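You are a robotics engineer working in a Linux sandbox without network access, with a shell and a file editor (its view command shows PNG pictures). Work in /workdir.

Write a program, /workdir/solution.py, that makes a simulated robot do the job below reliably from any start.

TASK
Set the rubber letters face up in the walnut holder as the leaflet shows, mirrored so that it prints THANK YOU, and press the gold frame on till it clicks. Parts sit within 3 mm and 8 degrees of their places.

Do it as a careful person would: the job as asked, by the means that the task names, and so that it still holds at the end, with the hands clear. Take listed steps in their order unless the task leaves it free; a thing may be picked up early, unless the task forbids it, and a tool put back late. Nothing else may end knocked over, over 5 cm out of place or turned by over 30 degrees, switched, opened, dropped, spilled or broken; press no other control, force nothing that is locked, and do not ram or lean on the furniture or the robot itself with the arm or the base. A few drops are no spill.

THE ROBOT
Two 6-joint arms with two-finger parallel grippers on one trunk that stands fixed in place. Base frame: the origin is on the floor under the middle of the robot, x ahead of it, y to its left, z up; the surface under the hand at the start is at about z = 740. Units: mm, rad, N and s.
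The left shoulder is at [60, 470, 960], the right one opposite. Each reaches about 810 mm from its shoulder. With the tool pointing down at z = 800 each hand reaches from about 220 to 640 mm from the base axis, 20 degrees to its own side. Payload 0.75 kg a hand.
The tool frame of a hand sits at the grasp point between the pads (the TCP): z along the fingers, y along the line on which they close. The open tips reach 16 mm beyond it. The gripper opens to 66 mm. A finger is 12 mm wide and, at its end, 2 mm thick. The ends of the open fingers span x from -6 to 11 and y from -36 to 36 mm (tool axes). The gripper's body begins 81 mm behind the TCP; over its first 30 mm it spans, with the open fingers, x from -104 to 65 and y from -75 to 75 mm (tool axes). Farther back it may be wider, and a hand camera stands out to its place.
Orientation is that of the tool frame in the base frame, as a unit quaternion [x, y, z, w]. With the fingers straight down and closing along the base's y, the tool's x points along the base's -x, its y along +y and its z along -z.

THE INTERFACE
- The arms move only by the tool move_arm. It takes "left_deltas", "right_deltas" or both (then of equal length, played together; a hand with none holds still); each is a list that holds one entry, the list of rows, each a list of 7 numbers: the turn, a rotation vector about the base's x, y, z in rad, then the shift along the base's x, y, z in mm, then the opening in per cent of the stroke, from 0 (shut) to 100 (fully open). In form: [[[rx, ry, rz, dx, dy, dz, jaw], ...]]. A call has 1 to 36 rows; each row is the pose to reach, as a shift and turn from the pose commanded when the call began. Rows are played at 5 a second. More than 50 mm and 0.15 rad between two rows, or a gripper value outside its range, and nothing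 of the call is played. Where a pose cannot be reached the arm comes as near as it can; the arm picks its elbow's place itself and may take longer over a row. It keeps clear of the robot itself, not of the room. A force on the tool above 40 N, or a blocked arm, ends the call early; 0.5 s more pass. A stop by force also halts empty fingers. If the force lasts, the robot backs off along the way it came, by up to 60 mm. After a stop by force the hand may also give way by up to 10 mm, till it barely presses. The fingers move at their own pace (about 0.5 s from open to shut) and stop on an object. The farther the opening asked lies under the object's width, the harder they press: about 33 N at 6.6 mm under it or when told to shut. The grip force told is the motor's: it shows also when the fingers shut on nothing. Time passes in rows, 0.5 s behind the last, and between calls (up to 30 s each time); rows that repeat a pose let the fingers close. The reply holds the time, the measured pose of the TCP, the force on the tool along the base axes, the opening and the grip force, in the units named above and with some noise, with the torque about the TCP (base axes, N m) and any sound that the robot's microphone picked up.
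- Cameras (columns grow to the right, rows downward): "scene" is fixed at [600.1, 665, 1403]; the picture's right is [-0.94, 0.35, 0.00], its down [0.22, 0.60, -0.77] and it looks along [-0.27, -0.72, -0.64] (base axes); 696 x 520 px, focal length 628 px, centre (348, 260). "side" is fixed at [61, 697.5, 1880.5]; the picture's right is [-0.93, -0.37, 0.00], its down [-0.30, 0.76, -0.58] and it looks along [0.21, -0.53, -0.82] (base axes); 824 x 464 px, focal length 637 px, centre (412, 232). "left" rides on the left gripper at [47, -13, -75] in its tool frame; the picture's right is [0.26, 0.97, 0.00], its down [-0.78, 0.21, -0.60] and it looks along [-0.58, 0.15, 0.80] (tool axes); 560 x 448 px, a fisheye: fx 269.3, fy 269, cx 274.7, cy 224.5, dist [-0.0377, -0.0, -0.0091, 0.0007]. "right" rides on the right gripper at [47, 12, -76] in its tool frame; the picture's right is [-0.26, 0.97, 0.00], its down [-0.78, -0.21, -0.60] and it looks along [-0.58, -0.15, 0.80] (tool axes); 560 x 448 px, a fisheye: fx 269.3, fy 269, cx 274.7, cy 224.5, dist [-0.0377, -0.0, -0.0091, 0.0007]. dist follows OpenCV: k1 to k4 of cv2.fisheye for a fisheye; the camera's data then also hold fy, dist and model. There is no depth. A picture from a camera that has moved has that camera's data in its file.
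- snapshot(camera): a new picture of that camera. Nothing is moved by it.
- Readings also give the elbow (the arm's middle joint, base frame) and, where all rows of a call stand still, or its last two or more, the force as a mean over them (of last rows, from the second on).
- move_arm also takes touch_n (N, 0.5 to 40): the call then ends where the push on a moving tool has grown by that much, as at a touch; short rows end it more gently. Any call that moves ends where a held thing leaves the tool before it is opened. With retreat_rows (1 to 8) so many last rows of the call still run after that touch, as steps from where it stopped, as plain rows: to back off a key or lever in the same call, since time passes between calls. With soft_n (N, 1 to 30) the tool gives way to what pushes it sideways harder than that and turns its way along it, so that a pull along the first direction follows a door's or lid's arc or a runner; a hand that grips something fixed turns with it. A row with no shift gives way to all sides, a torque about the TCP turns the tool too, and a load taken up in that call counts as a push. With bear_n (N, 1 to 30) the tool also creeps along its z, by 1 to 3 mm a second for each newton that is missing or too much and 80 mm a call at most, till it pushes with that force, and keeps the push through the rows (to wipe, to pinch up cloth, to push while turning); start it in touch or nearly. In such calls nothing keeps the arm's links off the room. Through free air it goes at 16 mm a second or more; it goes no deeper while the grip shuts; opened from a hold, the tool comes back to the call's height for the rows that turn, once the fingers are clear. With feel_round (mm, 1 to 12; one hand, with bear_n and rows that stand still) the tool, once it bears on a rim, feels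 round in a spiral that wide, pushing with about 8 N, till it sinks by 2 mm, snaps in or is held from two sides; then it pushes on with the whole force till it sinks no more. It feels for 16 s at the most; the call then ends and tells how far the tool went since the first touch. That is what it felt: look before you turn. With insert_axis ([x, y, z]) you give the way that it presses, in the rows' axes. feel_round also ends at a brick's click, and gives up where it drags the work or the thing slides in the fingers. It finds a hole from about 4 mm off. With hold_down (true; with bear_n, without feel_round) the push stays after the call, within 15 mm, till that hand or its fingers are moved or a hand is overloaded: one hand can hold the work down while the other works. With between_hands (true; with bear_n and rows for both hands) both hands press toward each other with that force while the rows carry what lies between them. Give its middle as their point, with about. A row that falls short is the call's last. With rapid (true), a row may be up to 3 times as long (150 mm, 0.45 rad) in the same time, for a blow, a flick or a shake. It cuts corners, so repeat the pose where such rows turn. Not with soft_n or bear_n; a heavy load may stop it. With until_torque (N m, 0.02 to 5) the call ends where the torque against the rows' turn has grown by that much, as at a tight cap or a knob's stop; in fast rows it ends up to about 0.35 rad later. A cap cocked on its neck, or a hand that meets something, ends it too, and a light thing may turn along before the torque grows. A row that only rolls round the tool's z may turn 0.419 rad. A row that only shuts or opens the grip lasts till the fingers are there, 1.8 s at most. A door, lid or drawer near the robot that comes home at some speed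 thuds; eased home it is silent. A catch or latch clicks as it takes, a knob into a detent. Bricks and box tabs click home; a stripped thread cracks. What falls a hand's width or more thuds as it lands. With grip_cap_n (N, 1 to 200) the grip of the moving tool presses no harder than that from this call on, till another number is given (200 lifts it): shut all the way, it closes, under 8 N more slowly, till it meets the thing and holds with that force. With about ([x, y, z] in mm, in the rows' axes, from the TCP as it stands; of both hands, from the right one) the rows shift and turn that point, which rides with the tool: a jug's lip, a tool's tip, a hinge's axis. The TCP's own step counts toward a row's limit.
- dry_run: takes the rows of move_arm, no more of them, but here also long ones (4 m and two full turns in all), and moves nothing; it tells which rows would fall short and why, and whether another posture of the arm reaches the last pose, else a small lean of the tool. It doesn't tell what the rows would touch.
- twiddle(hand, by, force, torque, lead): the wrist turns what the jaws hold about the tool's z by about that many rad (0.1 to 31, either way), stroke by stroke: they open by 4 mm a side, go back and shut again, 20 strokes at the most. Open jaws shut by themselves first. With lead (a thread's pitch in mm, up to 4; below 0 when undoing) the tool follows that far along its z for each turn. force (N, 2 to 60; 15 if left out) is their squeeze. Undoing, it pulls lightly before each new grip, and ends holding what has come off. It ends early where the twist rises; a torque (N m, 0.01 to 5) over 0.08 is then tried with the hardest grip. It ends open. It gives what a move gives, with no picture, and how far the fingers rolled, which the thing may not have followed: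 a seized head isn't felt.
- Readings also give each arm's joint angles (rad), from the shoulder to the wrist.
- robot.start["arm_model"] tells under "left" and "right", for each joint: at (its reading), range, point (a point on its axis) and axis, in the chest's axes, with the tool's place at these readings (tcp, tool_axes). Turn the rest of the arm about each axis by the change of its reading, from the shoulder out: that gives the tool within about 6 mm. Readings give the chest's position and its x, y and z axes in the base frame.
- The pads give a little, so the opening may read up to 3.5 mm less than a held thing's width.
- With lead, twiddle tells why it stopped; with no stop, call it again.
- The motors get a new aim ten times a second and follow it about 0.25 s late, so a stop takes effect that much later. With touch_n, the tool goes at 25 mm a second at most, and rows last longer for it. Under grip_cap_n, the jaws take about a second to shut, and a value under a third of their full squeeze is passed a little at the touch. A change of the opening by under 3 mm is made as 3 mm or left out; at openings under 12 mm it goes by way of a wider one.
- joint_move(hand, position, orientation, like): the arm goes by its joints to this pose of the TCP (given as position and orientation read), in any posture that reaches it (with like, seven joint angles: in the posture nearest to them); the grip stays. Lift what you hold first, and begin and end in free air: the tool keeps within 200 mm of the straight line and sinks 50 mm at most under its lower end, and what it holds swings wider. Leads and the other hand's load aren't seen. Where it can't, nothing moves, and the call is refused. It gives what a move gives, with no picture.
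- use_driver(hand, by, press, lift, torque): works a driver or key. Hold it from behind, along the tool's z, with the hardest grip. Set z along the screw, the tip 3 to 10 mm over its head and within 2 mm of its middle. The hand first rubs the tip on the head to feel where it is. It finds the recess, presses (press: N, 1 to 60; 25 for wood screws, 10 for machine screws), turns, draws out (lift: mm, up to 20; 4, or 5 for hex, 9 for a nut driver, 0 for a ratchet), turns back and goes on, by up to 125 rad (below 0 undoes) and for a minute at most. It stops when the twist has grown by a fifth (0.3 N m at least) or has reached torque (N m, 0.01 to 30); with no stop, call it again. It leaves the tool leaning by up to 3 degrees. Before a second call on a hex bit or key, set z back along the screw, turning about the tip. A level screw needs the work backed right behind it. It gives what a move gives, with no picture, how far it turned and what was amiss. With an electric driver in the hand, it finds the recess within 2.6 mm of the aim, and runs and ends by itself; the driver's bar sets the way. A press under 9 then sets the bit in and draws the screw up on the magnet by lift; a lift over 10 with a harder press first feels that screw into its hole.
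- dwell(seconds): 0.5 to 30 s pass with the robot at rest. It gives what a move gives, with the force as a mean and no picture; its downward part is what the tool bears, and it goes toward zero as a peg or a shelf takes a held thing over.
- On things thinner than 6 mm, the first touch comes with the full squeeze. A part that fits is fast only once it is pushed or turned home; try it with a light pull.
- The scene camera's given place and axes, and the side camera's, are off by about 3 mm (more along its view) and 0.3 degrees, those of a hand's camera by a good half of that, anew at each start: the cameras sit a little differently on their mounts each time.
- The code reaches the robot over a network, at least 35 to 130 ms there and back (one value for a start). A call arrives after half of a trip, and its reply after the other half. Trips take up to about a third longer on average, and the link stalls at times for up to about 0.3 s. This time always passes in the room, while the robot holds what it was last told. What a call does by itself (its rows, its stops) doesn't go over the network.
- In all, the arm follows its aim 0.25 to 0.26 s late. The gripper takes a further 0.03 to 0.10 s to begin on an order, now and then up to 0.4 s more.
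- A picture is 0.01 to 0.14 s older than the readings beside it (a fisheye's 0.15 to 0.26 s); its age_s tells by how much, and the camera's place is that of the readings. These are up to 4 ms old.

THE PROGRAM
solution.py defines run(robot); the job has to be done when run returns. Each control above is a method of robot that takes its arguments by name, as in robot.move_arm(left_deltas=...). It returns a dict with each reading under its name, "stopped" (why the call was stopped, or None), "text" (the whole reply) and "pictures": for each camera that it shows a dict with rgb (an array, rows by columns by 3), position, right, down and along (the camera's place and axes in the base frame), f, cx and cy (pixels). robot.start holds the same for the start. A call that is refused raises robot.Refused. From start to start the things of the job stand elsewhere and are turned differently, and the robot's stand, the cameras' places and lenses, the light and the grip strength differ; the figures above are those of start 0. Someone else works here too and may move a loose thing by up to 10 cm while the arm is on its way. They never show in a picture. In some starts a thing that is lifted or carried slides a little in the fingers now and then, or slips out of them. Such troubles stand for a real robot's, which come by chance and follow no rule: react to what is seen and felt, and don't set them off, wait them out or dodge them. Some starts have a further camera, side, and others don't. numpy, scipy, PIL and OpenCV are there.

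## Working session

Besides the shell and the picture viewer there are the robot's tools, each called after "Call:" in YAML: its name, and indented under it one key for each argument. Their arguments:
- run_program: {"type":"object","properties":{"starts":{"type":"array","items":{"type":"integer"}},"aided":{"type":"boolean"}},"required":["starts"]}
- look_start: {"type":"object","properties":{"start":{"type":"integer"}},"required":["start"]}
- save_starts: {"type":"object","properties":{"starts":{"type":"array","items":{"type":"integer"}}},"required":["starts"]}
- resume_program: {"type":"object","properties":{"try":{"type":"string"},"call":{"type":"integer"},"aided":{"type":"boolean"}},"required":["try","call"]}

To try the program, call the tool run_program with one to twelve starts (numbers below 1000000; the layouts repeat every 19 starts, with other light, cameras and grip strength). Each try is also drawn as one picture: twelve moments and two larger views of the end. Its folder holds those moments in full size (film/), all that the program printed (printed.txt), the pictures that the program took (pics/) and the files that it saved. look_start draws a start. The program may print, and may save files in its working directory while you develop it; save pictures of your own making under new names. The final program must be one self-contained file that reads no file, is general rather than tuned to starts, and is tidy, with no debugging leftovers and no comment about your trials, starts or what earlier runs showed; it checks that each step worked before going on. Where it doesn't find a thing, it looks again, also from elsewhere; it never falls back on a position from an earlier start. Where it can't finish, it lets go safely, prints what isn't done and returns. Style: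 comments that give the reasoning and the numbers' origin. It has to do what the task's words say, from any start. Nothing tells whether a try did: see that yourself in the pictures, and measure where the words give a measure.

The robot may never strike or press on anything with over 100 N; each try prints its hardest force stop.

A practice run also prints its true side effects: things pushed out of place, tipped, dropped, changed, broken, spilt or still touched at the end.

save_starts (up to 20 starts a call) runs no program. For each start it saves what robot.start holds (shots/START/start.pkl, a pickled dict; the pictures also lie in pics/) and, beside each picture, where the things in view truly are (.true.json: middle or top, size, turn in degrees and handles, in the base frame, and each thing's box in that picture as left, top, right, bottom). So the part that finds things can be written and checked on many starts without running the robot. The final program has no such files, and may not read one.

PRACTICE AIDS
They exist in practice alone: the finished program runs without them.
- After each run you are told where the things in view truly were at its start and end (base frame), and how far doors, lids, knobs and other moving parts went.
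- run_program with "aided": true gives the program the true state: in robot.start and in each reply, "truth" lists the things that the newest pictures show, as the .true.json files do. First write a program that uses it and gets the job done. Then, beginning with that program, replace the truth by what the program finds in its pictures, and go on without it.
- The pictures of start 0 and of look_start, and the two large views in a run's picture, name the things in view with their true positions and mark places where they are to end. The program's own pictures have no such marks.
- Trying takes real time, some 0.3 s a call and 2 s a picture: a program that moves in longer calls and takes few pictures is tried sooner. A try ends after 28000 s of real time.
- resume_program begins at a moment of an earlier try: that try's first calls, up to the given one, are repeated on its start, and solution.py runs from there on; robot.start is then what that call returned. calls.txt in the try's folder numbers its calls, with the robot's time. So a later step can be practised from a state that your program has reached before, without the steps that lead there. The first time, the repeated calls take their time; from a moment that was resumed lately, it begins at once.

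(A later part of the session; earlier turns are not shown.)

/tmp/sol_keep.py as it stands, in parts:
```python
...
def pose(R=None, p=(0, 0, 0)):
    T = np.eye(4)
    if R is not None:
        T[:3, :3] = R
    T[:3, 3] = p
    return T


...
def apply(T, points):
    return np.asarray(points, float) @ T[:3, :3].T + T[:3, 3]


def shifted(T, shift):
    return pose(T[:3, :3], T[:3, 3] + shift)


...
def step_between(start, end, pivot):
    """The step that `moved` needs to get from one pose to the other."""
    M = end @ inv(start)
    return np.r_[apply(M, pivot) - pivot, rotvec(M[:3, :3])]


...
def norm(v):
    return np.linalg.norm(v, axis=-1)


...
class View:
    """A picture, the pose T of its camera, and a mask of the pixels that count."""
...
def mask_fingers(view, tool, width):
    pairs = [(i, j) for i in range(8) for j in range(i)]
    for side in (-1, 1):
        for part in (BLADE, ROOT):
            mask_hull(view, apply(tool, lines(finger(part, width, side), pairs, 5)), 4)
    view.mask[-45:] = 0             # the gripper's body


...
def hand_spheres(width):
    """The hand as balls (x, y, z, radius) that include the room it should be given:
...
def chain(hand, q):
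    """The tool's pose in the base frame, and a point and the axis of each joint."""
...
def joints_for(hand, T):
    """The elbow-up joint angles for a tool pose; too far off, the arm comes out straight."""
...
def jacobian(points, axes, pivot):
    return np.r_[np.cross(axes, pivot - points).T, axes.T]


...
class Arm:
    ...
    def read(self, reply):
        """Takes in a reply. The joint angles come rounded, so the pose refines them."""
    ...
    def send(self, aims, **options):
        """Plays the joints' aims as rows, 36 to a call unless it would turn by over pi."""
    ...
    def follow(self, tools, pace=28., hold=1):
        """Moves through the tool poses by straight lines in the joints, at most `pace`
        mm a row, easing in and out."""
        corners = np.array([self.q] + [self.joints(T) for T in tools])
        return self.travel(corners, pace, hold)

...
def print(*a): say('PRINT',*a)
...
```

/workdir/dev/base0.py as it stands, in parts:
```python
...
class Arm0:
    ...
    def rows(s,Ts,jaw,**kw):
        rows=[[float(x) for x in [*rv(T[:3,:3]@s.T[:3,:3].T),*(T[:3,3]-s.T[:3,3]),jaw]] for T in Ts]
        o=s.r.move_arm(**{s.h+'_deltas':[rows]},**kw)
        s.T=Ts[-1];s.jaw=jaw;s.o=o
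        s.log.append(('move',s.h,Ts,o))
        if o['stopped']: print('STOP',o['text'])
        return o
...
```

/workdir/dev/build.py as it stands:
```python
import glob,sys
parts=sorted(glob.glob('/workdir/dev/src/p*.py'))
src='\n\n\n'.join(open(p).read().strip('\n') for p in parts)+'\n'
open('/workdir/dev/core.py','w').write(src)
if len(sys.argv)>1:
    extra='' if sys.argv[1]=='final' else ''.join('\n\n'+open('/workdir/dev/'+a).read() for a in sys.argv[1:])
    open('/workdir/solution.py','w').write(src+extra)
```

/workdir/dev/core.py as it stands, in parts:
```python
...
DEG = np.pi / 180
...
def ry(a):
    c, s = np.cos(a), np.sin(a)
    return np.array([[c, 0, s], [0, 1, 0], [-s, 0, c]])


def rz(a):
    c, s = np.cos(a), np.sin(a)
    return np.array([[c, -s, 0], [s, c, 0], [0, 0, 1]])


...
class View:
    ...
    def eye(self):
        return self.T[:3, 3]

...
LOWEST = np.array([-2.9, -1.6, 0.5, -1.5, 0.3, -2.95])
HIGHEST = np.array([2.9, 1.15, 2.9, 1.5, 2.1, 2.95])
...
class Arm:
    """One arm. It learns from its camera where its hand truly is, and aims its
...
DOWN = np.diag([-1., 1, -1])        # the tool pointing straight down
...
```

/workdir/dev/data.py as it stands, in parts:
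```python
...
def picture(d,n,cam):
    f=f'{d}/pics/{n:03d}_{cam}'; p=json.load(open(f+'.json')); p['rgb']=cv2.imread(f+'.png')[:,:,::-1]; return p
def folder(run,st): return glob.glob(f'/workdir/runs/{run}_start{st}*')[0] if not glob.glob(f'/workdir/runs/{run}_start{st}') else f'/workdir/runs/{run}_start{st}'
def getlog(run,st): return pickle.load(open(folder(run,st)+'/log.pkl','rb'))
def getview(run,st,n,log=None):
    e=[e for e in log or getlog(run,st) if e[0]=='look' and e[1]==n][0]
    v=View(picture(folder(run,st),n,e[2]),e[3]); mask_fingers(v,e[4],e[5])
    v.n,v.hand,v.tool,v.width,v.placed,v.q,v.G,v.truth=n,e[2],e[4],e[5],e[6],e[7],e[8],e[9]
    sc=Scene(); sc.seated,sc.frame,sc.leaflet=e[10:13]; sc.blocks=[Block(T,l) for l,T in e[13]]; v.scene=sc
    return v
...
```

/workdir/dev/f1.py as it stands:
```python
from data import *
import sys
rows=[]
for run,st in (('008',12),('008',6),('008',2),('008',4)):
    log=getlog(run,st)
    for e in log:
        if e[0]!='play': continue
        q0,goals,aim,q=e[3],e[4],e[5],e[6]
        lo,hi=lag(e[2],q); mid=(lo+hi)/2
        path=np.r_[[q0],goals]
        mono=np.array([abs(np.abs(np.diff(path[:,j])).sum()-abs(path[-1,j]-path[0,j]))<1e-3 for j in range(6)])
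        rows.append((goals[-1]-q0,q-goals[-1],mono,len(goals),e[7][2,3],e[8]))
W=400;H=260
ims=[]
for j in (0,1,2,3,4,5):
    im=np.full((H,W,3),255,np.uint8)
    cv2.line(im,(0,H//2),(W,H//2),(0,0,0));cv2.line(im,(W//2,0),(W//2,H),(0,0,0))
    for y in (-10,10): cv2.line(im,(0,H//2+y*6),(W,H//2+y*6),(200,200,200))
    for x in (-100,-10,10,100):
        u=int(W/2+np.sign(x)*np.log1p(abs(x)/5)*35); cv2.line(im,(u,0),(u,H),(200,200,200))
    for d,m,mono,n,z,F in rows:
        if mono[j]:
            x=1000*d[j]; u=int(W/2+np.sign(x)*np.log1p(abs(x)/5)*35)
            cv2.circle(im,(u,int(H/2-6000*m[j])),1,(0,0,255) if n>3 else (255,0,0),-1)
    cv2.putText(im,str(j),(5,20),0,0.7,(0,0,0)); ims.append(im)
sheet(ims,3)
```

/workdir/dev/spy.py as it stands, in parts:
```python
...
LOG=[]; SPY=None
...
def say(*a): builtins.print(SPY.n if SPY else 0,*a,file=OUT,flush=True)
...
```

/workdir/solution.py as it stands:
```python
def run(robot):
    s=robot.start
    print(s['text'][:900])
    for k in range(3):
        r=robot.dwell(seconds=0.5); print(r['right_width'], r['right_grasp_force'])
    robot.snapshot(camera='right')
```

View /tmp/t.png

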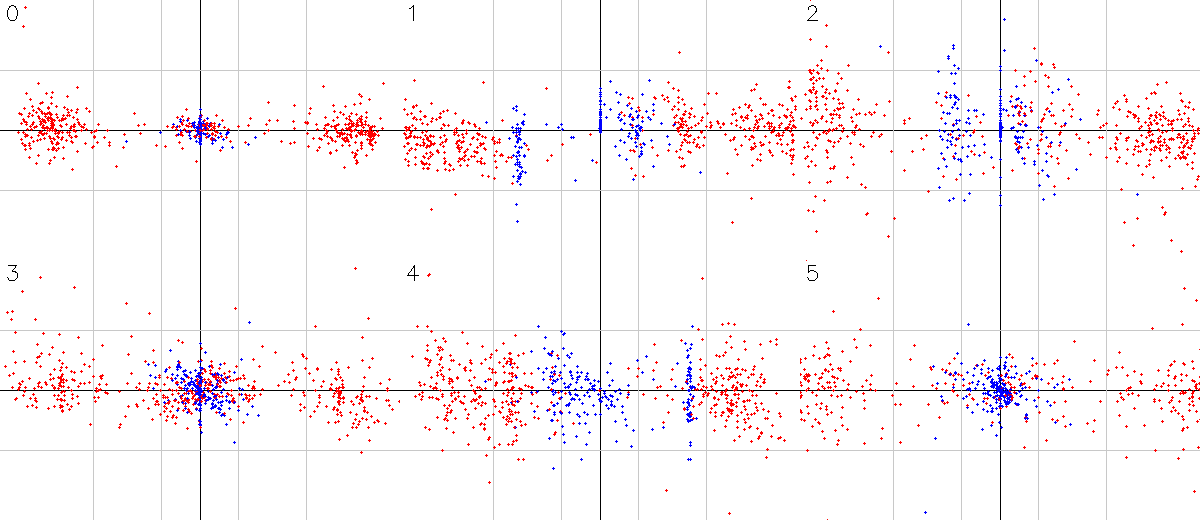

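```bash
cd /workdir/dev; cat >> f1.py <<'E'
M=np.array([r[1] for r in rows if r[2][[1,2,4]].all() and abs(r[0][[1,2,4]]).min()>0.003])*1000
print(len(M),M.std(0)); print(np.corrcoef(M.T))
M=np.array([r[1] for r in rows if abs(r[0][[1,2]]).max()<1e-5])*1000
print(len(M),M.std(0)); print(np.corrcoef(M.T)); print(np.sort(M[:,2]).round(0)); print(np.sort(M[:,1]).round(0))
E
python3 f1.py
```

```text
600 [ 39.81   4.17   6.3   57.99   5.79 164.02]
[[ 1.   -0.28 -0.02 -1.   -0.11  1.  ]
 [-0.28  1.   -0.5   0.28  0.26 -0.28]
 [-0.02 -0.5   1.   -0.   -0.8  -0.02]
 [-1.    0.28 -0.    1.    0.13 -1.  ]
 [-0.11  0.26 -0.8   0.13  1.   -0.11]
 [ 1.   -0.28 -0.02 -1.   -0.11  1.  ]]
92 [0.8  1.56 3.04 2.71 3.75 2.48]
[[ 1.   -0.07 -0.08 -0.29  0.1   0.27]
 [-0.07  1.   -0.48  0.13  0.19 -0.05]
 [-0.08 -0.48  1.   -0.11 -0.4   0.07]
 [-0.29  0.13 -0.11  1.    0.05 -0.56]
 [ 0.1   0.19 -0.4   0.05  1.   -0.09]
 [ 0.27 -0.05  0.07 -0.56 -0.09  1.  ]]
[-13. -11.  -8.  -5.  -2.  -2.  -2.  -2.  -1.  -1.  -1.  -1.  -1.  -1.  -1.  -1.  -1.  -1.  -1.  -1.  -1.  -1.  -1.  -1.  -1.  -1.  -0.  -0.  -0.  -0.  -0.  -0.  -0.
  -0.  -0.  -0.  -0.   0.   0.   0.   0.   0.   0.   0.   0.   0.   0.   0.   0.   0.   0.   0.   0.   0.   0.   0.   1.   1.   1.   1.   1.   1.   1.   1.   1.   1.
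   1.   1.   1.   1.   1.   1.   1.   2.   2.   2.   2.   2.   2.   3.   3.   3.   3.   4.   4.   4.   5.   6.   7.   7.  10.  11.]
[-0. -0. -0. -0. -0. -0. -0. -0. -0. -0. -0. -0.  0.  0.  0.  0.  0.  0.  0.  0.  0.  0.  0.  0.  0.  0.  0.  0.  0.  0.  0.  0.  0.  0.  0.  0.  0.  0.  0.  0.  0.  0.
  0.  0.  0.  0.  0.  0.  0.  0.  1.  1.  1.  1.  1.  1.  1.  1.  1.  1.  1.  1.  1.  1.  1.  1.  1.  1.  1.  1.  1.  1.  1.  2.  2.  2.  2.  3.  3.  3.  3.  3.  3.  3.
  3.  4.  5.  5.  6.  6.  6.  7.]
```

```bash
cd /workdir/dev; sed -n 70,126p src/p3*.py; cat > x4.py <<'E'
def go(robot):
    arm=Arm(robot,'right',np.eye(4))
    def rec(tag):
        r=arm.reply
        LOG.append(('rec',tag,arm.aim.copy(),arm.q.copy(),np.array(r.get('right_mean force',r['right_force'])),np.array(r['right_wrist_torque']),r['time']))
    T=pose(rz(-0.5)@DOWN,[334,9,880])
    arm.follow([T]); rec('arrive')
    for k in range(6): arm.send([arm.aim]); rec('zero')
    for k in range(3): arm.read(robot.dwell(seconds=1)); rec('dwell')
    def cart(d,n=1,hold=0):
        A=chain('right',arm.aim)[0]
        arm.send([joints_for('right',shifted(A,np.array(d)*(k+1)/n)) for k in list(range(n))+[n-1]*hold])
    cart([0,0,-20],4); rec('down20')
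    for k in range(4): arm.send([arm.aim]); rec('zero')
    for k in range(10): cart([0,0,-1]); rec('down1')
    for k in range(6): arm.send([arm.aim+[0,0,0,0,0,0.005]]); rec('roll')
    for k in range(8): arm.send([arm.aim+[0,0,0,0,0.004,0]]); rec('pitch')
    for k in range(10): arm.send([arm.aim+[0,0,0.004,0,0,0]]); rec('elbow+')
    for k in range(10): arm.send([arm.aim+[0,0,-0.004,0,0,0]]); rec('elbow-')
E
python3 build.py spy.py x4.py
```

```text
    """The least gap between the solids and the hand with its load, beyond their room."""
    balls = np.r_[hand_spheres(round(width)), load]
    return (distances(apply(tool, balls[:, :3]), solids) - balls[:, 3]).min()


# ---------------------------------------------------------------- the arm's kinematics

# The links and joint ranges of robot.start["arm_model"], in one sense for both arms.
SHOULDER = {"left": np.array([60., 470, 960]), "right": np.array([60., -470, 960])}
SENSE = {"left": np.array([-1, 1, 1, -1, 1, -1]), "right": np.ones(6)}
UPPER_ARM, FOREARM, WRIST_TO_TCP = np.array([59.6, 0, 300]), 300., 199.7
# The ranges are cut to keep the elbow bent (straight at 0.2) and the wrist unflipped.
LOWEST = np.array([-2.9, -1.6, 0.5, -1.5, 0.3, -2.95])
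HIGHEST = np.array([2.9, 1.15, 2.9, 1.5, 2.1, 2.95])


def chain(hand, q):
    """The tool's pose in the base frame, and a point and the axis of each joint."""
    waist = rz(q[0])
    upper = waist @ ry(q[1])
    fore = upper @ ry(q[2])
    wrist = fore @ rz(q[3]) @ ry(q[4])
    shoulder = SHOULDER[hand]
    elbow = shoulder + upper @ UPPER_ARM
    centre = elbow + fore[:, 2] * FOREARM
    return (pose(wrist @ rz(q[5]), centre + wrist[:, 2] * WRIST_TO_TCP),
            np.array([shoulder, shoulder, elbow, centre, centre, centre]),
            np.array([UP, waist[:, 1], waist[:, 1], fore[:, 2], wrist[:, 1], wrist[:, 2]]))


def joints_for(hand, T):
    """The elbow-up joint angles for a tool pose; too far off, the arm comes out straight."""
    centre = T[:3, 3] - T[:3, 2] * WRIST_TO_TCP - SHOULDER[hand]
    upper, offset = norm(UPPER_ARM), np.arctan2(UPPER_ARM[0], UPPER_ARM[2])
    bend = np.arccos(np.clip((centre @ centre - upper ** 2 - FOREARM ** 2)
                             / (2 * upper * FOREARM), -1, 1))
    waist = np.arctan2(centre[1], centre[0])
    shoulder = (np.arctan2(np.hypot(*centre[:2]), centre[2]) - offset
                - np.arctan2(FOREARM * np.sin(bend), upper + FOREARM * np.cos(bend)))
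    M = (rz(waist) @ ry(shoulder + bend + offset)).T @ T[:3, :3]
    return np.array([waist, shoulder, bend + offset, np.arctan2(M[1, 2], M[0, 2]),
                     np.arccos(np.clip(M[2, 2], -1, 1)), np.arctan2(M[2, 1], -M[2, 0])])


def jacobian(points, axes, pivot):
    return np.r_[np.cross(axes, pivot - points).T, axes.T]


def gravity(hand, q):
    """Torque of the arm's weight on each joint in N m, from rough masses of the links."""
    tool, points, axes = chain(hand, q)
    torque = np.zeros(6)
    for kg, middle, joints in ((0.8, (points[1] + points[2]) / 2, 2),
                               (0.7, (points[2] + points[3]) / 2, 3),
                               (1.0, points[3] + 80 * tool[:3, 2], 6)):
        torque[:joints] -= kg * 9.81e-3 * jacobian(points, axes, middle)[2, :joints]
    return torque
```

Call:
run_program:
  starts: [12]
  aided: true

```text
start 12: the program ran to its end; ended at 55 s after 61 calls; force stops 0; side effects: none; picture: runs/010_start12/film.png
truly, at the start (base frame, mm): letter t block middle [535.0, 139.0, 764.0], turned 72.0 degrees; letter h block middle [404.0, -310.0, 764.0], turned 95.0 degrees; letter a block middle [400.0, -259.0, 764.0], turned 83.0 degrees; letter n block middle [330.0, -55.0, 764.0], turned -55.0 degrees; letter k block middle [306.0, -223.0, 764.0], turned -130.0 degrees; maple leaf block middle [308.0, 105.0, 764.0], turned 176.0 degrees; letter y block middle [424.0, 74.0, 764.0], turned -147.0 degrees; letter o block middle [453.0, -252.0, 764.0], turned -58.0 degrees; letter u block middle [308.0, 187.0, 764.0], turned 61.0 degrees; gold retaining frame middle [505.0, -65.0, 757.0], turned -90.0 degrees; walnut stamp holder middle [420.0, -65.0, 765.0], turned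 -90.0 degrees; letter stamp board middle [420.0, -65.0, 749.0], turned -90.0 degrees; leaflet middle [660.0, -137.0, 873.0], turned -88.0 degrees; leaf-stamped t-shirt middle [448.0, -506.0, 770.0], its own corners (two of the hem, then the upper outer ends) [[467.0, -458.0, 742.0], [462.0, -523.0, 741.0], [465.0, -590.0, 741.0], [409.0, -444.0, 741.0]], the middle of its top edge [437.0, -559.0, 767.0], 21% lying open
truly, at the end (base frame, mm): letter t block middle [535.0, 139.0, 764.0], turned 72.0 degrees; letter h block middle [404.0, -310.0, 764.0], turned 95.0 degrees; letter a block middle [400.0, -259.0, 764.0], turned 83.0 degrees; letter n block middle [330.0, -55.0, 764.0], turned -55.0 degrees; letter k block middle [306.0, -223.0, 764.0], turned -130.0 degrees; maple leaf block middle [308.0, 105.0, 764.0], turned 176.0 degrees; letter y block middle [424.0, 74.0, 764.0], turned -147.0 degrees; letter o block middle [453.0, -252.0, 764.0], turned -58.0 degrees; letter u block middle [308.0, 187.0, 764.0], turned 61.0 degrees; gold retaining frame middle [505.0, -65.0, 757.0], turned -90.0 degrees; walnut stamp holder middle [420.0, -65.0, 765.0], turned -90.0 degrees; letter stamp board middle [420.0, -65.0, 749.0], turned -90.0 degrees; leaflet middle [660.0, -137.0, 873.0], turned -88.0 degrees
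```

```bash
cd /workdir/dev; cat > f2.py <<'E'
from data import *
np.set_printoptions(precision=1,formatter={'float':lambda x:'%6.1f'%x})
R=[e for e in getlog('010',12) if e[0]=='rec']
q0=R[0][3]; a0=R[0][2]
for _,tag,aim,q,F,M,t in R:
    T,p,a=chain('right',q); J=jacobian(p,a,T[:3,3])
    tau=J.T@np.r_[F/1000,M]
    print('%-7s'%tag,'q-aim',1000*(q-aim),'tau',10*tau[[0,1,2,4]])
E
python3 f2.py
```

```text
arrive  q-aim [  -3.2    7.8   10.7    1.1    5.4   -5.3] tau [  -3.0   12.5   39.6   33.7]
zero    q-aim [  -3.0    7.9   10.1    1.1    5.3   -5.2] tau [  -2.8   14.1   37.8   30.6]
zero    q-aim [  -2.5   10.4    6.8    1.3    5.0   -4.9] tau [   0.2   13.7   38.3   31.0]
zero    q-aim [  -2.5   11.0    5.3    1.3    5.6   -4.9] tau [   0.1   15.3   39.0   30.7]
zero    q-aim [  -2.3   11.2    5.0    1.1    5.5   -6.0] tau [  -0.6   12.7   36.1   29.3]
zero    q-aim [  -2.2   11.3    4.7    1.1    5.4   -6.0] tau [  -0.8   13.4   33.6   26.4]
zero    q-aim [  -2.5   11.9    3.6    1.0    5.9   -6.2] tau [  -0.2    8.7   30.7   26.2]
dwell   q-aim [  -2.5   11.5    4.3    1.4    4.2   -6.2] tau [  -0.9    8.6   28.4   23.7]
dwell   q-aim [  -2.4   12.7    2.4    1.4    4.8   -6.2] tau [  -1.4    6.1   24.4   20.9]
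dwell   q-aim [  -2.4   12.8    2.2    1.4    4.7   -6.1] tau [  -1.2    5.1   21.8   19.3]
down20  q-aim [  -2.7    7.1   -0.8    1.8    4.4   -4.5] tau [   0.1  -18.3  -13.1   -1.9]
zero    q-aim [  -2.6    6.8    1.2    1.9    2.6   -4.5] tau [  -0.6  -19.5  -14.1   -2.2]
zero    q-aim [  -2.6    7.5    0.8    1.3    3.1   -5.7] tau [   0.3  -19.1  -12.5   -0.9]
zero    q-aim [  -2.6    8.0    0.9    1.3    3.2   -5.6] tau [   0.3  -17.8  -11.8   -1.2]
zero    q-aim [  -2.2    7.7    2.5    1.4    2.8   -5.4] tau [   0.6  -13.4   -8.5   -0.2]
down1   q-aim [  -2.2    7.2    1.1    1.4    4.0   -5.4] tau [   3.1  -20.1  -15.1   -3.0]
down1   q-aim [  -2.0    7.2    0.4    1.3    4.4   -5.3] tau [   6.3  -20.5  -11.7    0.4]
down1   q-aim [  -1.7    7.8   -0.3    1.4    4.7   -5.1] tau [  -2.0  -15.5   -6.4    3.0]
down1   q-aim [  -1.9   10.7   -2.4    1.9    7.6   -5.3] tau [  -0.9    6.0   25.5   21.5]
down1   q-aim [  -1.8    9.9   -3.3    1.9    8.9   -5.2] tau [  -2.6  -15.0   -3.2    5.8]
down1   q-aim [  -1.5    9.5   -4.3    1.1    8.5   -4.9] tau [  -1.4  -13.4   -2.6    5.7]
down1   q-aim [  -1.4    8.2   -1.8    1.5    5.7   -4.9] tau [  -4.5  -20.1  -15.9   -3.7]
down1   q-aim [  -1.4    7.8   -2.8    1.5    6.1   -4.9] tau [   0.5  -16.5  -11.4   -1.3]
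down1   q-aim [  -1.3    8.0   -3.1    1.5    7.0   -4.9] tau [  -2.9  -13.8   -6.5    2.1]
down1   q-aim [  -1.9    7.7   -3.9    1.3    7.8   -5.2] tau [   0.2  -13.0  -11.2   -2.8]
roll    q-aim [  -1.8    7.5   -2.6    1.4    6.9  -10.2] tau [  -3.7  -22.7  -16.1   -2.5]
roll    q-aim [  -0.8    7.9   -1.6   -2.1    6.1   -3.8] tau [  -3.7  -20.0  -16.3   -4.3]
roll    q-aim [  -0.6   10.5   -0.7   -1.0    4.9   -3.9] tau [   0.5    0.5   14.4   12.6]
roll    q-aim [  -0.7   10.5   -0.3   -0.8    4.9   -7.7] tau [  -0.8   -7.9    4.4    7.1]
roll    q-aim [  -0.2   10.5    8.7    3.5   -4.6   -6.6] tau [  -2.5  -20.2  -22.0   -9.6]
roll    q-aim [  -0.3   10.8    9.9    3.3   -4.8   -3.8] tau [  -1.0  -12.0   -8.7   -1.5]
pitch   q-aim [  -0.1   10.7   10.7   -0.6   -3.4   -4.0] tau [   0.2    9.3   24.1   16.8]
pitch   q-aim [  -0.0   10.7   10.7   -0.8   -7.4   -3.9] tau [  -0.7    8.9   21.6   14.6]
pitch   q-aim [  -0.2   11.5    9.1    1.0   -1.6   -3.0] tau [  -1.9   14.0   35.6   25.2]
pitch   q-aim [  -0.2   11.5    9.1    1.0   -5.6   -3.0] tau [   0.3   -6.3   -0.7    2.4]
pitch   q-aim [  -0.3   11.1    9.7   -2.3   -3.2   -3.8] tau [  -3.3    3.8   21.3   16.9]
pitch   q-aim [  -0.3   11.1   10.0   -2.6   -7.2   -3.8] tau [  -3.6   -8.8   -3.7    0.5]
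pitch   q-aim [   0.0   11.7    8.9   -1.3   -1.2   -3.8] tau [  -3.2   16.1   35.7   24.3]
pitch   q-aim [   0.0   11.7    8.9   -1.3   -5.2   -3.8] tau [   0.4    6.8   13.1    8.5]
elbow+  q-aim [  -0.2   11.5    7.7   -1.3   -6.6   -3.9] tau [  -1.6  -17.6  -19.4   -8.2]
elbow+  q-aim [   0.0   12.1    3.7    0.6   -2.6   -4.1] tau [   3.0   -4.0   -3.0   -1.8]
elbow+  q-aim [  -0.1   11.9    3.8    0.4   -2.6   -2.8] tau [   2.7  -16.5  -19.6   -8.9]
elbow+  q-aim [  -0.4   12.2    5.6   -2.2   -5.6   -3.9] tau [  -2.1   -8.5   -1.7    1.5]
elbow+  q-aim [  -0.0   12.2    2.2   -2.4   -4.1   -3.6] tau [  -3.2   -8.8   -7.2   -3.7]
elbow+  q-aim [  -0.1   12.2    1.0   -1.5   -3.5   -3.8] tau [   4.6  -10.2  -15.8  -10.1]
elbow+  q-aim [   0.2   12.8   -1.2   -0.8   -1.6   -3.7] tau [   0.9  -10.9  -10.5   -5.5]
elbow+  q-aim [   0.3   12.4    5.9   -0.4   -3.2   -2.1] tau [   1.4  -15.2  -21.0  -10.6]
elbow+  q-aim [  -1.0   13.1    5.4   -1.9   -5.8   -4.4] tau [   2.8  -15.4  -18.2   -9.5]
elbow+  q-aim [  -0.6   13.8    1.0   -2.1   -4.3   -4.0] tau [   3.2  -13.6  -11.4   -5.2]
elbow-  q-aim [  -0.7   13.0    0.4   -1.7    8.0   -3.8] tau [   1.2   13.2   40.2   29.5]
elbow-  q-aim [  -0.3   13.3    9.3   -2.0   -3.9   -3.8] tau [   2.7   -6.9   -6.8   -2.0]
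elbow-  q-aim [  -0.6   13.3    9.7   -2.0   -0.5   -4.0] tau [   2.4   17.6   37.8   24.8]
elbow-  q-aim [  -0.0   13.7   10.2   -2.5   -1.5   -3.6] tau [   3.4   -3.1    7.2    9.6]
elbow-  q-aim [  -0.8   14.2    7.1   -1.8    1.7   -3.0] tau [   2.6   18.5   39.5   26.5]
elbow-  q-aim [  -0.9   14.1   11.4   -1.8    0.8   -3.0] tau [   4.7    2.4   14.5   13.4]
elbow-  q-aim [  -0.3   14.5    9.5   -2.2    2.2   -3.8] tau [   2.0   13.0   34.0   24.2]
elbow-  q-aim [  -0.6   15.0    8.6   -2.0    3.0   -4.1] tau [  -4.5   15.3   37.2   27.1]
elbow-  q-aim [  -0.9   14.5    8.3   -1.1    2.8   -4.4] tau [   4.3   14.2   33.8   23.8]
elbow-  q-aim [  -0.9   14.6   11.9   -1.1    2.8   -4.5] tau [   4.4    7.3   17.9   14.4]
```

```bash
cd /workdir/dev; python3 - <<'E'
import re
s=open('data.py').read()
s=s.replace("""    e=[e for e in log or getlog(run,st) if e[0]=='look' and e[1]==n][0]
    v=View(picture(folder(run,st),n,e[2]),e[3]); mask_fingers(v,e[4],e[5])""","""    looks=[e for e in log or getlog(run,st) if e[0]=='look']
    k=[e[1] for e in looks].index(n); e=looks[k]
    files=sorted(glob.glob(folder(run,st)+'/pics/*.png'),key=lambda f:int(f.split('/')[-1].split('_')[0]))
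    f=[f for f in files if f.endswith(('left.png','right.png'))][k-len(looks)]
    assert e[2] in f
    v=View(picture(folder(run,st),int(f.split('/')[-1].split('_')[0]),e[2]),e[3]); mask_fingers(v,e[4],e[5])""")
s+='''
def looks(run,st,a,b,log=None):
    log=log or getlog(run,st)
    return [getview(run,st,e[1],log) for e in log if e[0]=='look' and a<=e[1]<=b]
'''
open('data.py','w').write(s)
E
grep -v -e '  load' ../runs/008_start6/out.txt | cut -c1-170 | head -42; python3 -c "
from data import *
log=getlog('008',6)
for e in log:
    if e[0]=='play' and abs(e[6]-e[4][-1]).max()>0.05: print(e[1],e[2],'from',e[3],'goal',e[4][-1],'q',e[6],len(e[4]))
"
```

```text
4      look left placed 9.5
5      look right placed 13.6
25      lying [21, 25, 14] [-100. -319.   11.] 1.17 None [-102. -317.   13.] z[0.01, 0.01, -1.0] yaw0
25 scene 21s views 8 seated [] frame [85.3  0.1 10.5] leaflet [168.8 -57.6] doubt [] | A H leaf T U Y N O None:[-102. -317.   13.] z[0.01, 0.01, -1.0] yaw0
25 plan T [ 82. 267.  24.] z[0.01, 0.0, 1.0] yaw166 0s holds 32 -> left w18 tilts 24 24 cost 1.5 SEAT
31 PRINT Looking again: a block is not held as it should be.
53      lying [51, 53, 40] [-103. -319.   11.] 1.15 None [-103. -318.   14.] z[-0.01, -0.01, -1.0] yaw1
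53 scene 12s views 8 seated [] frame [85.1  0.  10.8] leaflet [168.8 -57.6] doubt [] | A H O N T U Y leaf None:[-103. -318.   14.] z[-0.01, -0.01, -1.0] yaw1
53 plan T [-92. -80.  25.] z[-0.0, -0.01, 1.0] yaw-134 0s holds 65 -> right w18 tilts 0 0 cost 0.0 SEAT
55 PRINT Looking again: a block is not where it was.
74      lying [61, 65, 72] [-100. -319.   11.] 1.13 None [-102. -318.   13.] z[0.01, -0.0, -1.0] yaw0
74 scene 11s views 8 seated [] frame [85.2  0.  10.4] leaflet [168.8 -57.6] doubt [] | T A H leaf Y N U O None:[-102. -318.   13.] z[0.01, -0.0, -1.0] yaw0
74 plan T [ -53. -128.   25.] z[-0.0, 0.0, 1.0] yaw-134 0s holds 38 -> right w18 tilts 0 0 cost 0.2 SEAT
80   picked: seen [-0.1  0.  -0.2] [0.3 0.4 0.3] grip [-0.2 -0.  -0.3] [-0.  -0.2 -0. ] w 16.6
86   feed True calls 2 at [-0.3 -0.7  6.3] F [-0.3 -0.3  3.2]
90 plan H [-106. -224.   25.] z[-0.0, 0.0, 1.0] yaw-114 0s holds 37 -> right w18 tilts 0 0 cost 0.4 SEAT
95   picked: seen [-0.2  0.7 -0.9] [-0.2 -0.3  0.8] grip [-0.4  0.   0.1] [-0.   0.1 -0. ] w 16.6
104   feed True calls 5 at [-0.6 -0.4  6.8] F [2.7 3.1 3.2]
108 plan A [  49. -169.   25.] z[0.0, 0.0, 1.0] yaw159 0s holds 46 -> right w18 tilts 8 8 cost 0.2 SEAT
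113   picked: seen [-0.2 -0.5 -0.3] [ 0.1 -0.1 -0.2] grip [ 0.1 -0.  -0.1] [-0.  -0.2 -0. ] w 16.6
123   feed True calls 5 at [-0.4 -0.   6.4] F [-0.9 -2.5  3.9]
127 plan N [-74. -27.  25.] z[-0.01, -0.0, 1.0] yaw74 0s holds 70 -> left w18 tilts 8 8 cost 0.1 SEAT
133   picked: seen [-0.4 -0.1 -0.3] [-0.1  0.4  0.4] grip [-0.6  0.  -0.8] [-0.  -0.3 -0. ] w 16.6
142   feed True calls 5 at [-0.4  0.1  7.8] F [ 2.  -2.7  3.5]
154      lying [152, 149, 154] [-101.6 -317.7   13. ] 1.01 None [-102. -318.   15.] z[-0.0, 0.03, -1.0] yaw178
154 plan None [-102. -318.   15.] z[-0.0, 0.03, -1.0] yaw178 1s holds 11 -> right w18 tilts 43 36 cost 5.4 [-92. -80.  22.] z[-0.86, 0.49, -0.16] yaw-120
157      look right NOT PLACED 0.0
160   picked: seen [ 0.7 -0.2 -0.4] [-0.5 -0.3  2.2] grip [-0.2  0.  -0. ] [-0.  -0.4 -0. ] w 17.0
173      lying [173, 170, 168] [-92.6 -80.2  22.8] 1.49 None [-94. -93.  22.] z[-0.91, 0.41, -0.01] yaw-114
181      lying [179, 176, 181] [-93.7 -92.9  21.9] 1.46 None [-93. -93.  22.] z[-0.91, 0.42, 0.01] yaw-115
181 plan None [-93. -93.  22.] z[-0.91, 0.42, 0.01] yaw-115 1s holds 30 -> right w18 tilts 44 36 cost 2.6 [-92. -40.  26.] z[0.14, -0.08, 0.99] yaw60
189   picked: seen [-1.3  0.  -0. ] [ 0.3 -0.4  0.1] grip [-0.8  0.  -0.3] [-0. -0. -0.] w 17.0
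202 plan K [-92. -40.  24.] z[0.01, -0.0, 1.0] yaw59 0s holds 67 -> left w18 tilts 0 0 cost 0.1 SEAT
209 PRINT Looking again: a block is not held as it should be.
232      lying [229, 216, 227] [ -1. -70.  51.] 0.81 None [ -4. -84.  48.] z[0.05, -1.0, 0.0] yaw-160
232      lying [220, 227, 229] [-172.  314.   11.] 0.40 None [-173.  301.   12.] z[-0.96, 0.02, -0.28] yaw-91
232      lying [216, 229, 227] [ -1. -43.  51.] 0.79 None [ -1. -35.  49.] z[-1.0, -0.01, -0.01] yaw47
232      lying [222, 225, 229] [ 77. 314.  11.] 0.31 None [ 81. 319.   9.] z[0.98, -0.21, 0.0] yaw41
232 scene 24s views 8 seated [0, 3] frame [85.7 -0.2 10.2] leaflet [168.8 -57.6] doubt [[-1.0, -70.0], [-172.0, 314.0], [-1.0, -43.0], [77.0, 314.0]] | Y U K O leaf
239      lying [237, 235, 239] [ -1. -70.  51.] 0.82 None [ -0. -74.  49.] z[0.01, -1.0, 0.01] yaw-47
242      look left NOT PLACED 0.0
248      look left NOT PLACED 0.0
241 left from [-0.37 -0.37  2.16 -0.02  1.36  0.08] goal [-1.1  -0.    2.66  0.8   0.69 -2.37] q [-1.08 -0.01  2.65  0.77  0.71 -2.3 ] 13
332 left from [ 0.   -0.05  2.7  -0.87  0.67  2.27] goal [-1.12 -0.02  2.69  0.8   0.69 -2.39] q [-0.15 -0.05  2.69 -0.62  0.68  1.63] 27
```

```bash
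cd /workdir/dev; cat > f3.py <<'E'
from data import *
def gap(hand,q):
    T,p,a=chain(hand,q); b=hand_spheres(66); P=apply(T,b[:,:3])
    seg=np.linspace(p[0],p[2],20)
    d=norm(P[:,None]-seg[None]); i,j=np.unravel_index(d.argmin(),d.shape)
    return d.min().round(),j,T[:3,3].round()
for q in ([-0.15,-0.05,2.69,-0.62,0.68,1.63],[-1.08,-0.01,2.65,0.77,0.71,-2.3],[0,-0.05,2.7,-0.87,0.67,2.27]): print(gap('left',np.array(q)))
L=[]
for st in (12,6,2,4):
    for e in getlog('008',st):
        if e[0]=='play': L.append((gap(e[2],e[6])[0],e[6][2].round(2),st,e[1],e[2],gap(e[2],e[6])[2]))
for l in sorted(L,key=lambda l:l[0])[:14]: print(l)
E
python3 f3.py; grep -n "Looking\|NOT" ../runs/008_start6/out.txt | tail -3;  python3 -c "
from data import *
log=getlog('008',6)
for e in log[-6:]:
    if e[0]=='play': print(e[1],e[2],'from',e[3],'goal',e[4][-1],'q',e[6],len(e[4]),e[7][:3,3])
"
```

```text
(np.float64(129.0), np.int64(0), array([221., 372., 814.]))
(np.float64(145.0), np.int64(0), array([230., 344., 820.]))
(np.float64(137.0), np.int64(0), array([250., 375., 822.]))
(np.float64(129.0), np.float64(2.69), 6, 335, 'left', array([224., 372., 819.]))
(np.float64(130.0), np.float64(2.69), 6, 332, 'left', array([223., 372., 815.]))
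(np.float64(137.0), np.float64(2.7), 6, 330, 'left', array([250., 376., 822.]))
(np.float64(144.0), np.float64(2.65), 6, 241, 'left', array([230., 344., 820.]))
(np.float64(152.0), np.float64(2.61), 2, 50, 'right', array([ 274., -376.,  874.]))
(np.float64(175.0), np.float64(2.51), 4, 167, 'right', array([ 291., -358.,  874.]))
(np.float64(178.0), np.float64(2.54), 2, 123, 'right', array([ 287., -350.,  874.]))
(np.float64(179.0), np.float64(2.46), 2, 186, 'right', array([ 300., -377.,  875.]))
(np.float64(180.0), np.float64(2.27), 6, 247, 'left', array([249., 328., 820.]))
(np.float64(182.0), np.float64(2.48), 12, 77, 'right', array([ 284., -333.,  871.]))
(np.float64(186.0), np.float64(2.43), 2, 210, 'right', array([ 309., -382.,  875.]))
(np.float64(187.0), np.float64(2.39), 6, 244, 'left', array([270., 365., 821.]))
(np.float64(191.0), np.float64(2.44), 6, 270, 'left', array([293., 307., 877.]))
(np.float64(196.0), np.float64(2.43), 6, 338, 'left', array([282., 285., 872.]))
66:314      look right NOT PLACED 0.0
69:332 PRINT Looking again: the left arm did not get where it was sent.
87:420 PRINT Looking again: a block is not held as it should be.
418 right from [ 0.6   0.93  1.12 -0.01  1.64 -0.08] goal [ 0.6   0.93  1.12 -0.01  1.64 -0.08] q [ 0.6   0.93  1.12 -0.01  1.64 -0.07] 1 [   2.92 -260.28   40.27]
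421 right from [ 0.6   0.94  1.12 -0.01  1.65 -0.07] goal [ 0.6   0.89  1.12 -0.02  1.7  -0.08] q [ 0.6   0.88  1.11 -0.01  1.71 -0.08] 3 [   3.43 -260.78   70.44]
422 right from [ 0.6   0.88  1.11 -0.01  1.71 -0.08] goal [ 1.24  0.8   1.28 -0.57  1.14 -1.24] q [ 1.24  0.81  1.28 -0.57  1.14 -1.24] 24 [-101.66  -36.97   69.12]
423 right from [ 1.24  0.81  1.28 -0.57  1.14 -1.24] goal [ 1.24  0.86  1.28 -0.59  1.09 -1.21] q [ 1.24  0.81  1.28 -0.57  1.12 -1.24] 6 [-101.44  -36.01   64.15]
425 right from [ 1.24  0.82  1.28 -0.58  1.12 -1.23] goal [ 1.24  0.77  1.27 -0.56  1.17 -1.27] q [ 1.24  0.73  1.27 -0.55  1.2  -1.29] 3 [-103.61  -38.69  107.58]
426 right from [ 1.24  0.73  1.27 -0.55  1.2  -1.29] goal [1.   0.5  1.5  0.07 0.9  0.02] q [0.99 0.47 1.5  0.08 0.93 0.  ] 20 [-93.04 -64.29 150.98]
```

```bash
cd /workdir/dev; cat > x4.py <<'E'
def go(robot):
    arm=Arm(robot,'right',np.eye(4))
    left=Arm(robot,'left',np.eye(4))
    left.follow([pose(rz(-0.5)@DOWN,[290,380,1000])])
    arm.follow([pose(DOWN,[340,-100,900])])
    def dry(T):
        A=chain('right',arm.aim)[0]; s=step_between(A,T,A[:3,3])
        r=robot.dry_run(right_deltas=[[[*s[3:].tolist(),*s[:3].tolist(),100]]])
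        return r
    r=dry(chain('right',np.array([1.24,0.86,1.28,-0.59,1.09,-1.21]))[0]); say(list(r.keys())); say(r['text'])
    say(dry(pose(DOWN,[340,-100,880]))['text'])
    ok=dry(pose(DOWN,[340,-100,880]))['text']
    def fine(T):
        t=dry(T)['text']; return t[:25]==ok[:25],t
    for y in (-350,-250,-150,-50,0,100):
      for z,tilt in ((780,0),(780,30),(860,30)):
        out=[]
        for yaw in (0,90,180,-90):
            lo,hi=100,330
            for k in range(5):
                x=(lo+hi)/2
                R=ry(-tilt*DEG)@rz(yaw*DEG*0.95)@DOWN
                T=pose(R,np.array([x,y,z])+[R[0,2]*200,0,0])
                if fine(T)[0]: hi=x
                else: lo=x
            out.append(round(hi))
        say(y,z,tilt,out)
E
python3 build.py spy.py x4.py
```

```text
(no output)
```

Call:
run_program:
  starts: [12]
  aided: true

```text
start 12: the program ran to its end; ended at 46 s after 369 calls; force stops 0; side effects: none; picture: runs/011_start12/film.png
truly, at the start (base frame, mm): letter t block middle [535.0, 139.0, 764.0], turned 72.0 degrees; letter h block middle [404.0, -310.0, 764.0], turned 95.0 degrees; letter a block middle [400.0, -259.0, 764.0], turned 83.0 degrees; letter n block middle [330.0, -55.0, 764.0], turned -55.0 degrees; letter k block middle [306.0, -223.0, 764.0], turned -130.0 degrees; maple leaf block middle [308.0, 105.0, 764.0], turned 176.0 degrees; letter y block middle [424.0, 74.0, 764.0], turned -147.0 degrees; letter o block middle [453.0, -252.0, 764.0], turned -58.0 degrees; letter u block middle [308.0, 187.0, 764.0], turned 61.0 degrees; gold retaining frame middle [505.0, -65.0, 757.0], turned -90.0 degrees; walnut stamp holder middle [420.0, -65.0, 765.0], turned -90.0 degrees; letter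 stamp board middle [420.0, -65.0, 749.0], turned -90.0 degrees; leaflet middle [660.0, -137.0, 873.0], turned -88.0 degrees; leaf-stamped t-shirt middle [448.0, -506.0, 770.0], its own corners (two of the hem, then the upper outer ends) [[467.0, -458.0, 742.0], [462.0, -523.0, 741.0], [465.0, -590.0, 741.0], [409.0, -444.0, 741.0]], the middle of its top edge [437.0, -559.0, 767.0], 21% lying open
truly, at the end (base frame, mm): letter t block middle [535.0, 139.0, 764.0], turned 72.0 degrees; letter h block middle [404.0, -310.0, 764.0], turned 95.0 degrees; letter a block middle [400.0, -259.0, 764.0], turned 83.0 degrees; letter n block middle [330.0, -55.0, 764.0], turned -55.0 degrees; letter k block middle [306.0, -223.0, 764.0], turned -130.0 degrees; maple leaf block middle [308.0, 105.0, 764.0], turned 176.0 degrees; letter y block middle [424.0, 74.0, 764.0], turned -147.0 degrees; letter o block middle [453.0, -252.0, 764.0], turned -58.0 degrees; letter u block middle [308.0, 187.0, 764.0], turned 61.0 degrees; gold retaining frame middle [505.0, -65.0, 757.0], turned -90.0 degrees; walnut stamp holder middle [420.0, -65.0, 765.0], turned -90.0 degrees; letter stamp board middle [420.0, -65.0, 749.0], turned -90.0 degrees; leaflet middle [660.0, -137.0, 873.0], turned -88.0 degrees; leaf-stamped t-shirt middle [448.0, -506.0, 770.0], its own corners (two of the hem, then the upper outer ends) [[467.0, -458.0, 742.0], [462.0, -523.0, 741.0], [465.0, -590.0, 741.0], [409.0, -444.0, 741.0]], the middle of its top edge [437.0, -559.0, 767.0], 21% lying open
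```

```bash
cd /workdir; cut -c1-600 runs/011_start12/out.txt
```

```text
7 ['stopped', 'text', 'right hand would fall short', 'truth', 'pictures']
7 right hand would fall short: row 1 (row 1: the arm would meet the robot's body; short by 9.0 mm and 0.175 rad; no clear posture reaches the last pose from here; it does with the tool turned by [-0.087, 0.227, -0.087] rad about the base axes)
8 every row is in reach
29 -350 780 0 [208, 244, 215, 244]
49 -350 780 30 [179, 193, 237, 330]
69 -350 860 30 [107, 114, 107, 165]
89 -250 780 0 [208, 244, 215, 244]
109 -250 780 30 [179, 193, 237, 330]
129 -250 860 30 [107, 114, 107, 222]
149 -150 780 0 [208, 244, 215, 244]
169 -150 780 30 [179, 193, 237, 308]
189 -150 860 30 [107, 107, 107, 215]
209 -50 780 0 [208, 244, 215, 244]
229 -50 780 30 [179, 193, 237, 265]
249 -50 860 30 [107, 107, 107, 201]
269 0 780 0 [208, 244, 215, 244]
289 0 780 30 [179, 193, 237, 244]
309 0 860 30 [107, 107, 107, 186]
329 100 780 0 [208, 330, 215, 330]
349 100 780 30 [179, 193, 330, 193]
369 100 860 30 [107, 114, 107, 107]
369 END cpu 1
```

```bash
cd /workdir/dev; cat > x4.py <<'E'
def go(robot):
    arm=Arm(robot,'right',np.eye(4))
    left=Arm(robot,'left',np.eye(4))
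    left.follow([pose(rz(-0.5)@DOWN,[290,380,1000])])
    arm.follow([pose(DOWN,[400,-150,900])])
    rng=np.random.default_rng(int(robot.start['right_position'][0]*10))
    A=chain('right',arm.aim)[0]
    def dry(T):
        q1=joints_for('right',shifted(T,[380-T[0,3],0,60])); rows=[]
        for P in [chain('right',q)[0] for q in np.linspace(arm.aim,q1,5)[1:]]+[T]:
            s=step_between(A,P,A[:3,3]); rows.append([*s[3:].tolist(),*s[:3].tolist(),float(rng2)])
        return robot.dry_run(right_deltas=[rows])['text']
    n=0
    while n<45:
        az=rng.uniform(-1,1)*np.pi*0.6; tilt=rng.uniform(0,50)*DEG*(rng.random()<0.8); yaw=rng.uniform(-np.pi,np.pi); rng2=rng.choice([40,100])
        R=rz(az)@ry(-tilt)@rz(yaw)@DOWN; y=rng.uniform(-420,30); z=rng.choice([755,775,800,830,870])
        qs=np.array([joints_for('right',pose(R,[x,y,z])) for x in (240,300,380)])
        if (qs<LOWEST).any() or (qs>HIGHEST).any() or np.ptp(qs[:,5])>2 or abs(qs[:,5]-arm.aim[5]).max()>2.7: continue
        n+=1
        lo,hi=160,380; why=''
        for k in range(7):
            x=(lo+hi)/2; t=dry(pose(R,[x,y,z]))
            if 'every row' in t: hi=x
            else: lo=x; why=t
        LOG.append(('lim',pose(R,[hi,y,z]),rng2,why))
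E
python3 build.py spy.py x4.py
```

```text
(no output)
```

Call:
run_program:
  starts: [12,3]
  aided: true

```text
start 12: the program ran to its end; ended at 41 s after 321 calls; force stops 0; side effects: none; picture: runs/012_start12/film.png
truly, at the start (base frame, mm): letter t block middle [535.0, 139.0, 764.0], turned 72.0 degrees; letter h block middle [404.0, -310.0, 764.0], turned 95.0 degrees; letter a block middle [400.0, -259.0, 764.0], turned 83.0 degrees; letter n block middle [330.0, -55.0, 764.0], turned -55.0 degrees; letter k block middle [306.0, -223.0, 764.0], turned -130.0 degrees; maple leaf block middle [308.0, 105.0, 764.0], turned 176.0 degrees; letter y block middle [424.0, 74.0, 764.0], turned -147.0 degrees; letter o block middle [453.0, -252.0, 764.0], turned -58.0 degrees; letter u block middle [308.0, 187.0, 764.0], turned 61.0 degrees; gold retaining frame middle [505.0, -65.0, 757.0], turned -90.0 degrees; walnut stamp holder middle [420.0, -65.0, 765.0], turned -90.0 degrees; letter stamp board middle [420.0, -65.0, 749.0], turned -90.0 degrees; leaflet middle [660.0, -137.0, 873.0], turned -88.0 degrees; leaf-stamped t-shirt middle [448.0, -506.0, 770.0], its own corners (two of the hem, then the upper outer ends) [[467.0, -458.0, 742.0], [462.0, -523.0, 741.0], [465.0, -590.0, 741.0], [409.0, -444.0, 741.0]], the middle of its top edge [437.0, -559.0, 767.0], 21% lying open
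truly, at the end (base frame, mm): letter t block middle [535.0, 139.0, 764.0], turned 72.0 degrees; letter h block middle [404.0, -310.0, 764.0], turned 95.0 degrees; letter a block middle [400.0, -259.0, 764.0], turned 83.0 degrees; letter n block middle [330.0, -55.0, 764.0], turned -55.0 degrees; letter k block middle [306.0, -223.0, 764.0], turned -130.0 degrees; maple leaf block middle [308.0, 105.0, 764.0], turned 176.0 degrees; letter y block middle [424.0, 74.0, 764.0], turned -147.0 degrees; letter o block middle [453.0, -252.0, 764.0], turned -58.0 degrees; letter u block middle [308.0, 187.0, 764.0], turned 61.0 degrees; gold retaining frame middle [505.0, -65.0, 757.0], turned -90.0 degrees; walnut stamp holder middle [420.0, -65.0, 765.0], turned -90.0 degrees; letter stamp board middle [420.0, -65.0, 749.0], turned -90.0 degrees; leaflet middle [660.0, -137.0, 873.0], turned -88.0 degrees; leaf-stamped t-shirt middle [448.0, -506.0, 770.0], its own corners (two of the hem, then the upper outer ends) [[467.0, -458.0, 742.0], [462.0, -523.0, 741.0], [465.0, -590.0, 741.0], [409.0, -444.0, 741.0]], the middle of its top edge [437.0, -559.0, 767.0], 21% lying open

start 3: the program ran to its end; ended at 21 s after 321 calls; force stops 0; side effects: none; picture: runs/012_start3/film.png
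truly, at the start (base frame, mm): letter t block middle [520.0, 286.0, 764.0], turned 140.0 degrees; letter h block middle [480.0, -273.0, 752.0], turned 166.0 degrees; letter a block middle [318.0, -119.0, 764.0], turned 55.0 degrees; letter n block middle [301.0, -1.0, 764.0], turned -123.0 degrees; letter k block middle [432.0, -145.0, 764.0], turned -9.0 degrees; maple leaf block middle [278.0, 238.0, 749.0], turned -30.0 degrees; letter y block middle [337.0, 158.0, 764.0], turned -94.0 degrees; letter o block middle [414.0, -214.0, 764.0], turned 136.0 degrees; letter u block middle [345.0, 230.0, 764.0], turned 122.0 degrees; gold retaining frame middle [505.0, 35.0, 757.0], turned -90.0 degrees; walnut stamp holder middle [420.0, 35.0, 765.0], turned -90.0 degrees; letter stamp board middle [420.0, 35.0, 749.0], turned -90.0 degrees; leaflet middle [684.0, -1.0, 873.0], turned -93.0 degrees; leaf-stamped t-shirt middle [448.0, -406.0, 770.0], its own corners (two of the hem, then the upper outer ends) [[467.0, -358.0, 742.0], [462.0, -423.0, 741.0], [465.0, -490.0, 741.0], [409.0, -344.0, 741.0]], the middle of its top edge [437.0, -459.0, 767.0], 21% lying open
truly, at the end (base frame, mm): letter t block middle [520.0, 286.0, 764.0], turned 140.0 degrees; letter h block middle [480.0, -273.0, 752.0], turned 166.0 degrees; letter a block middle [318.0, -119.0, 764.0], turned 55.0 degrees; letter n block middle [301.0, -1.0, 764.0], turned -123.0 degrees; letter k block middle [432.0, -145.0, 764.0], turned -9.0 degrees; maple leaf block middle [278.0, 238.0, 749.0], turned -30.0 degrees; letter y block middle [337.0, 158.0, 764.0], turned -94.0 degrees; letter o block middle [414.0, -214.0, 764.0], turned 136.0 degrees; letter u block middle [345.0, 230.0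, 764.0], turned 122.0 degrees; gold retaining frame middle [505.0, 35.0, 757.0], turned -90.0 degrees; walnut stamp holder middle [420.0, 35.0, 765.0], turned -90.0 degrees; letter stamp board middle [420.0, 35.0, 749.0], turned -90.0 degrees; leaf-stamped t-shirt middle [448.0, -406.0, 770.0], its own corners (two of the hem, then the upper outer ends) [[467.0, -358.0, 742.0], [462.0, -423.0, 741.0], [465.0, -490.0, 741.0], [409.0, -344.0, 741.0]], the middle of its top edge [437.0, -459.0, 767.0], 21% lying open; leaflet middle [684.0, -1.0, 873.0], turned -93.0 degrees
```

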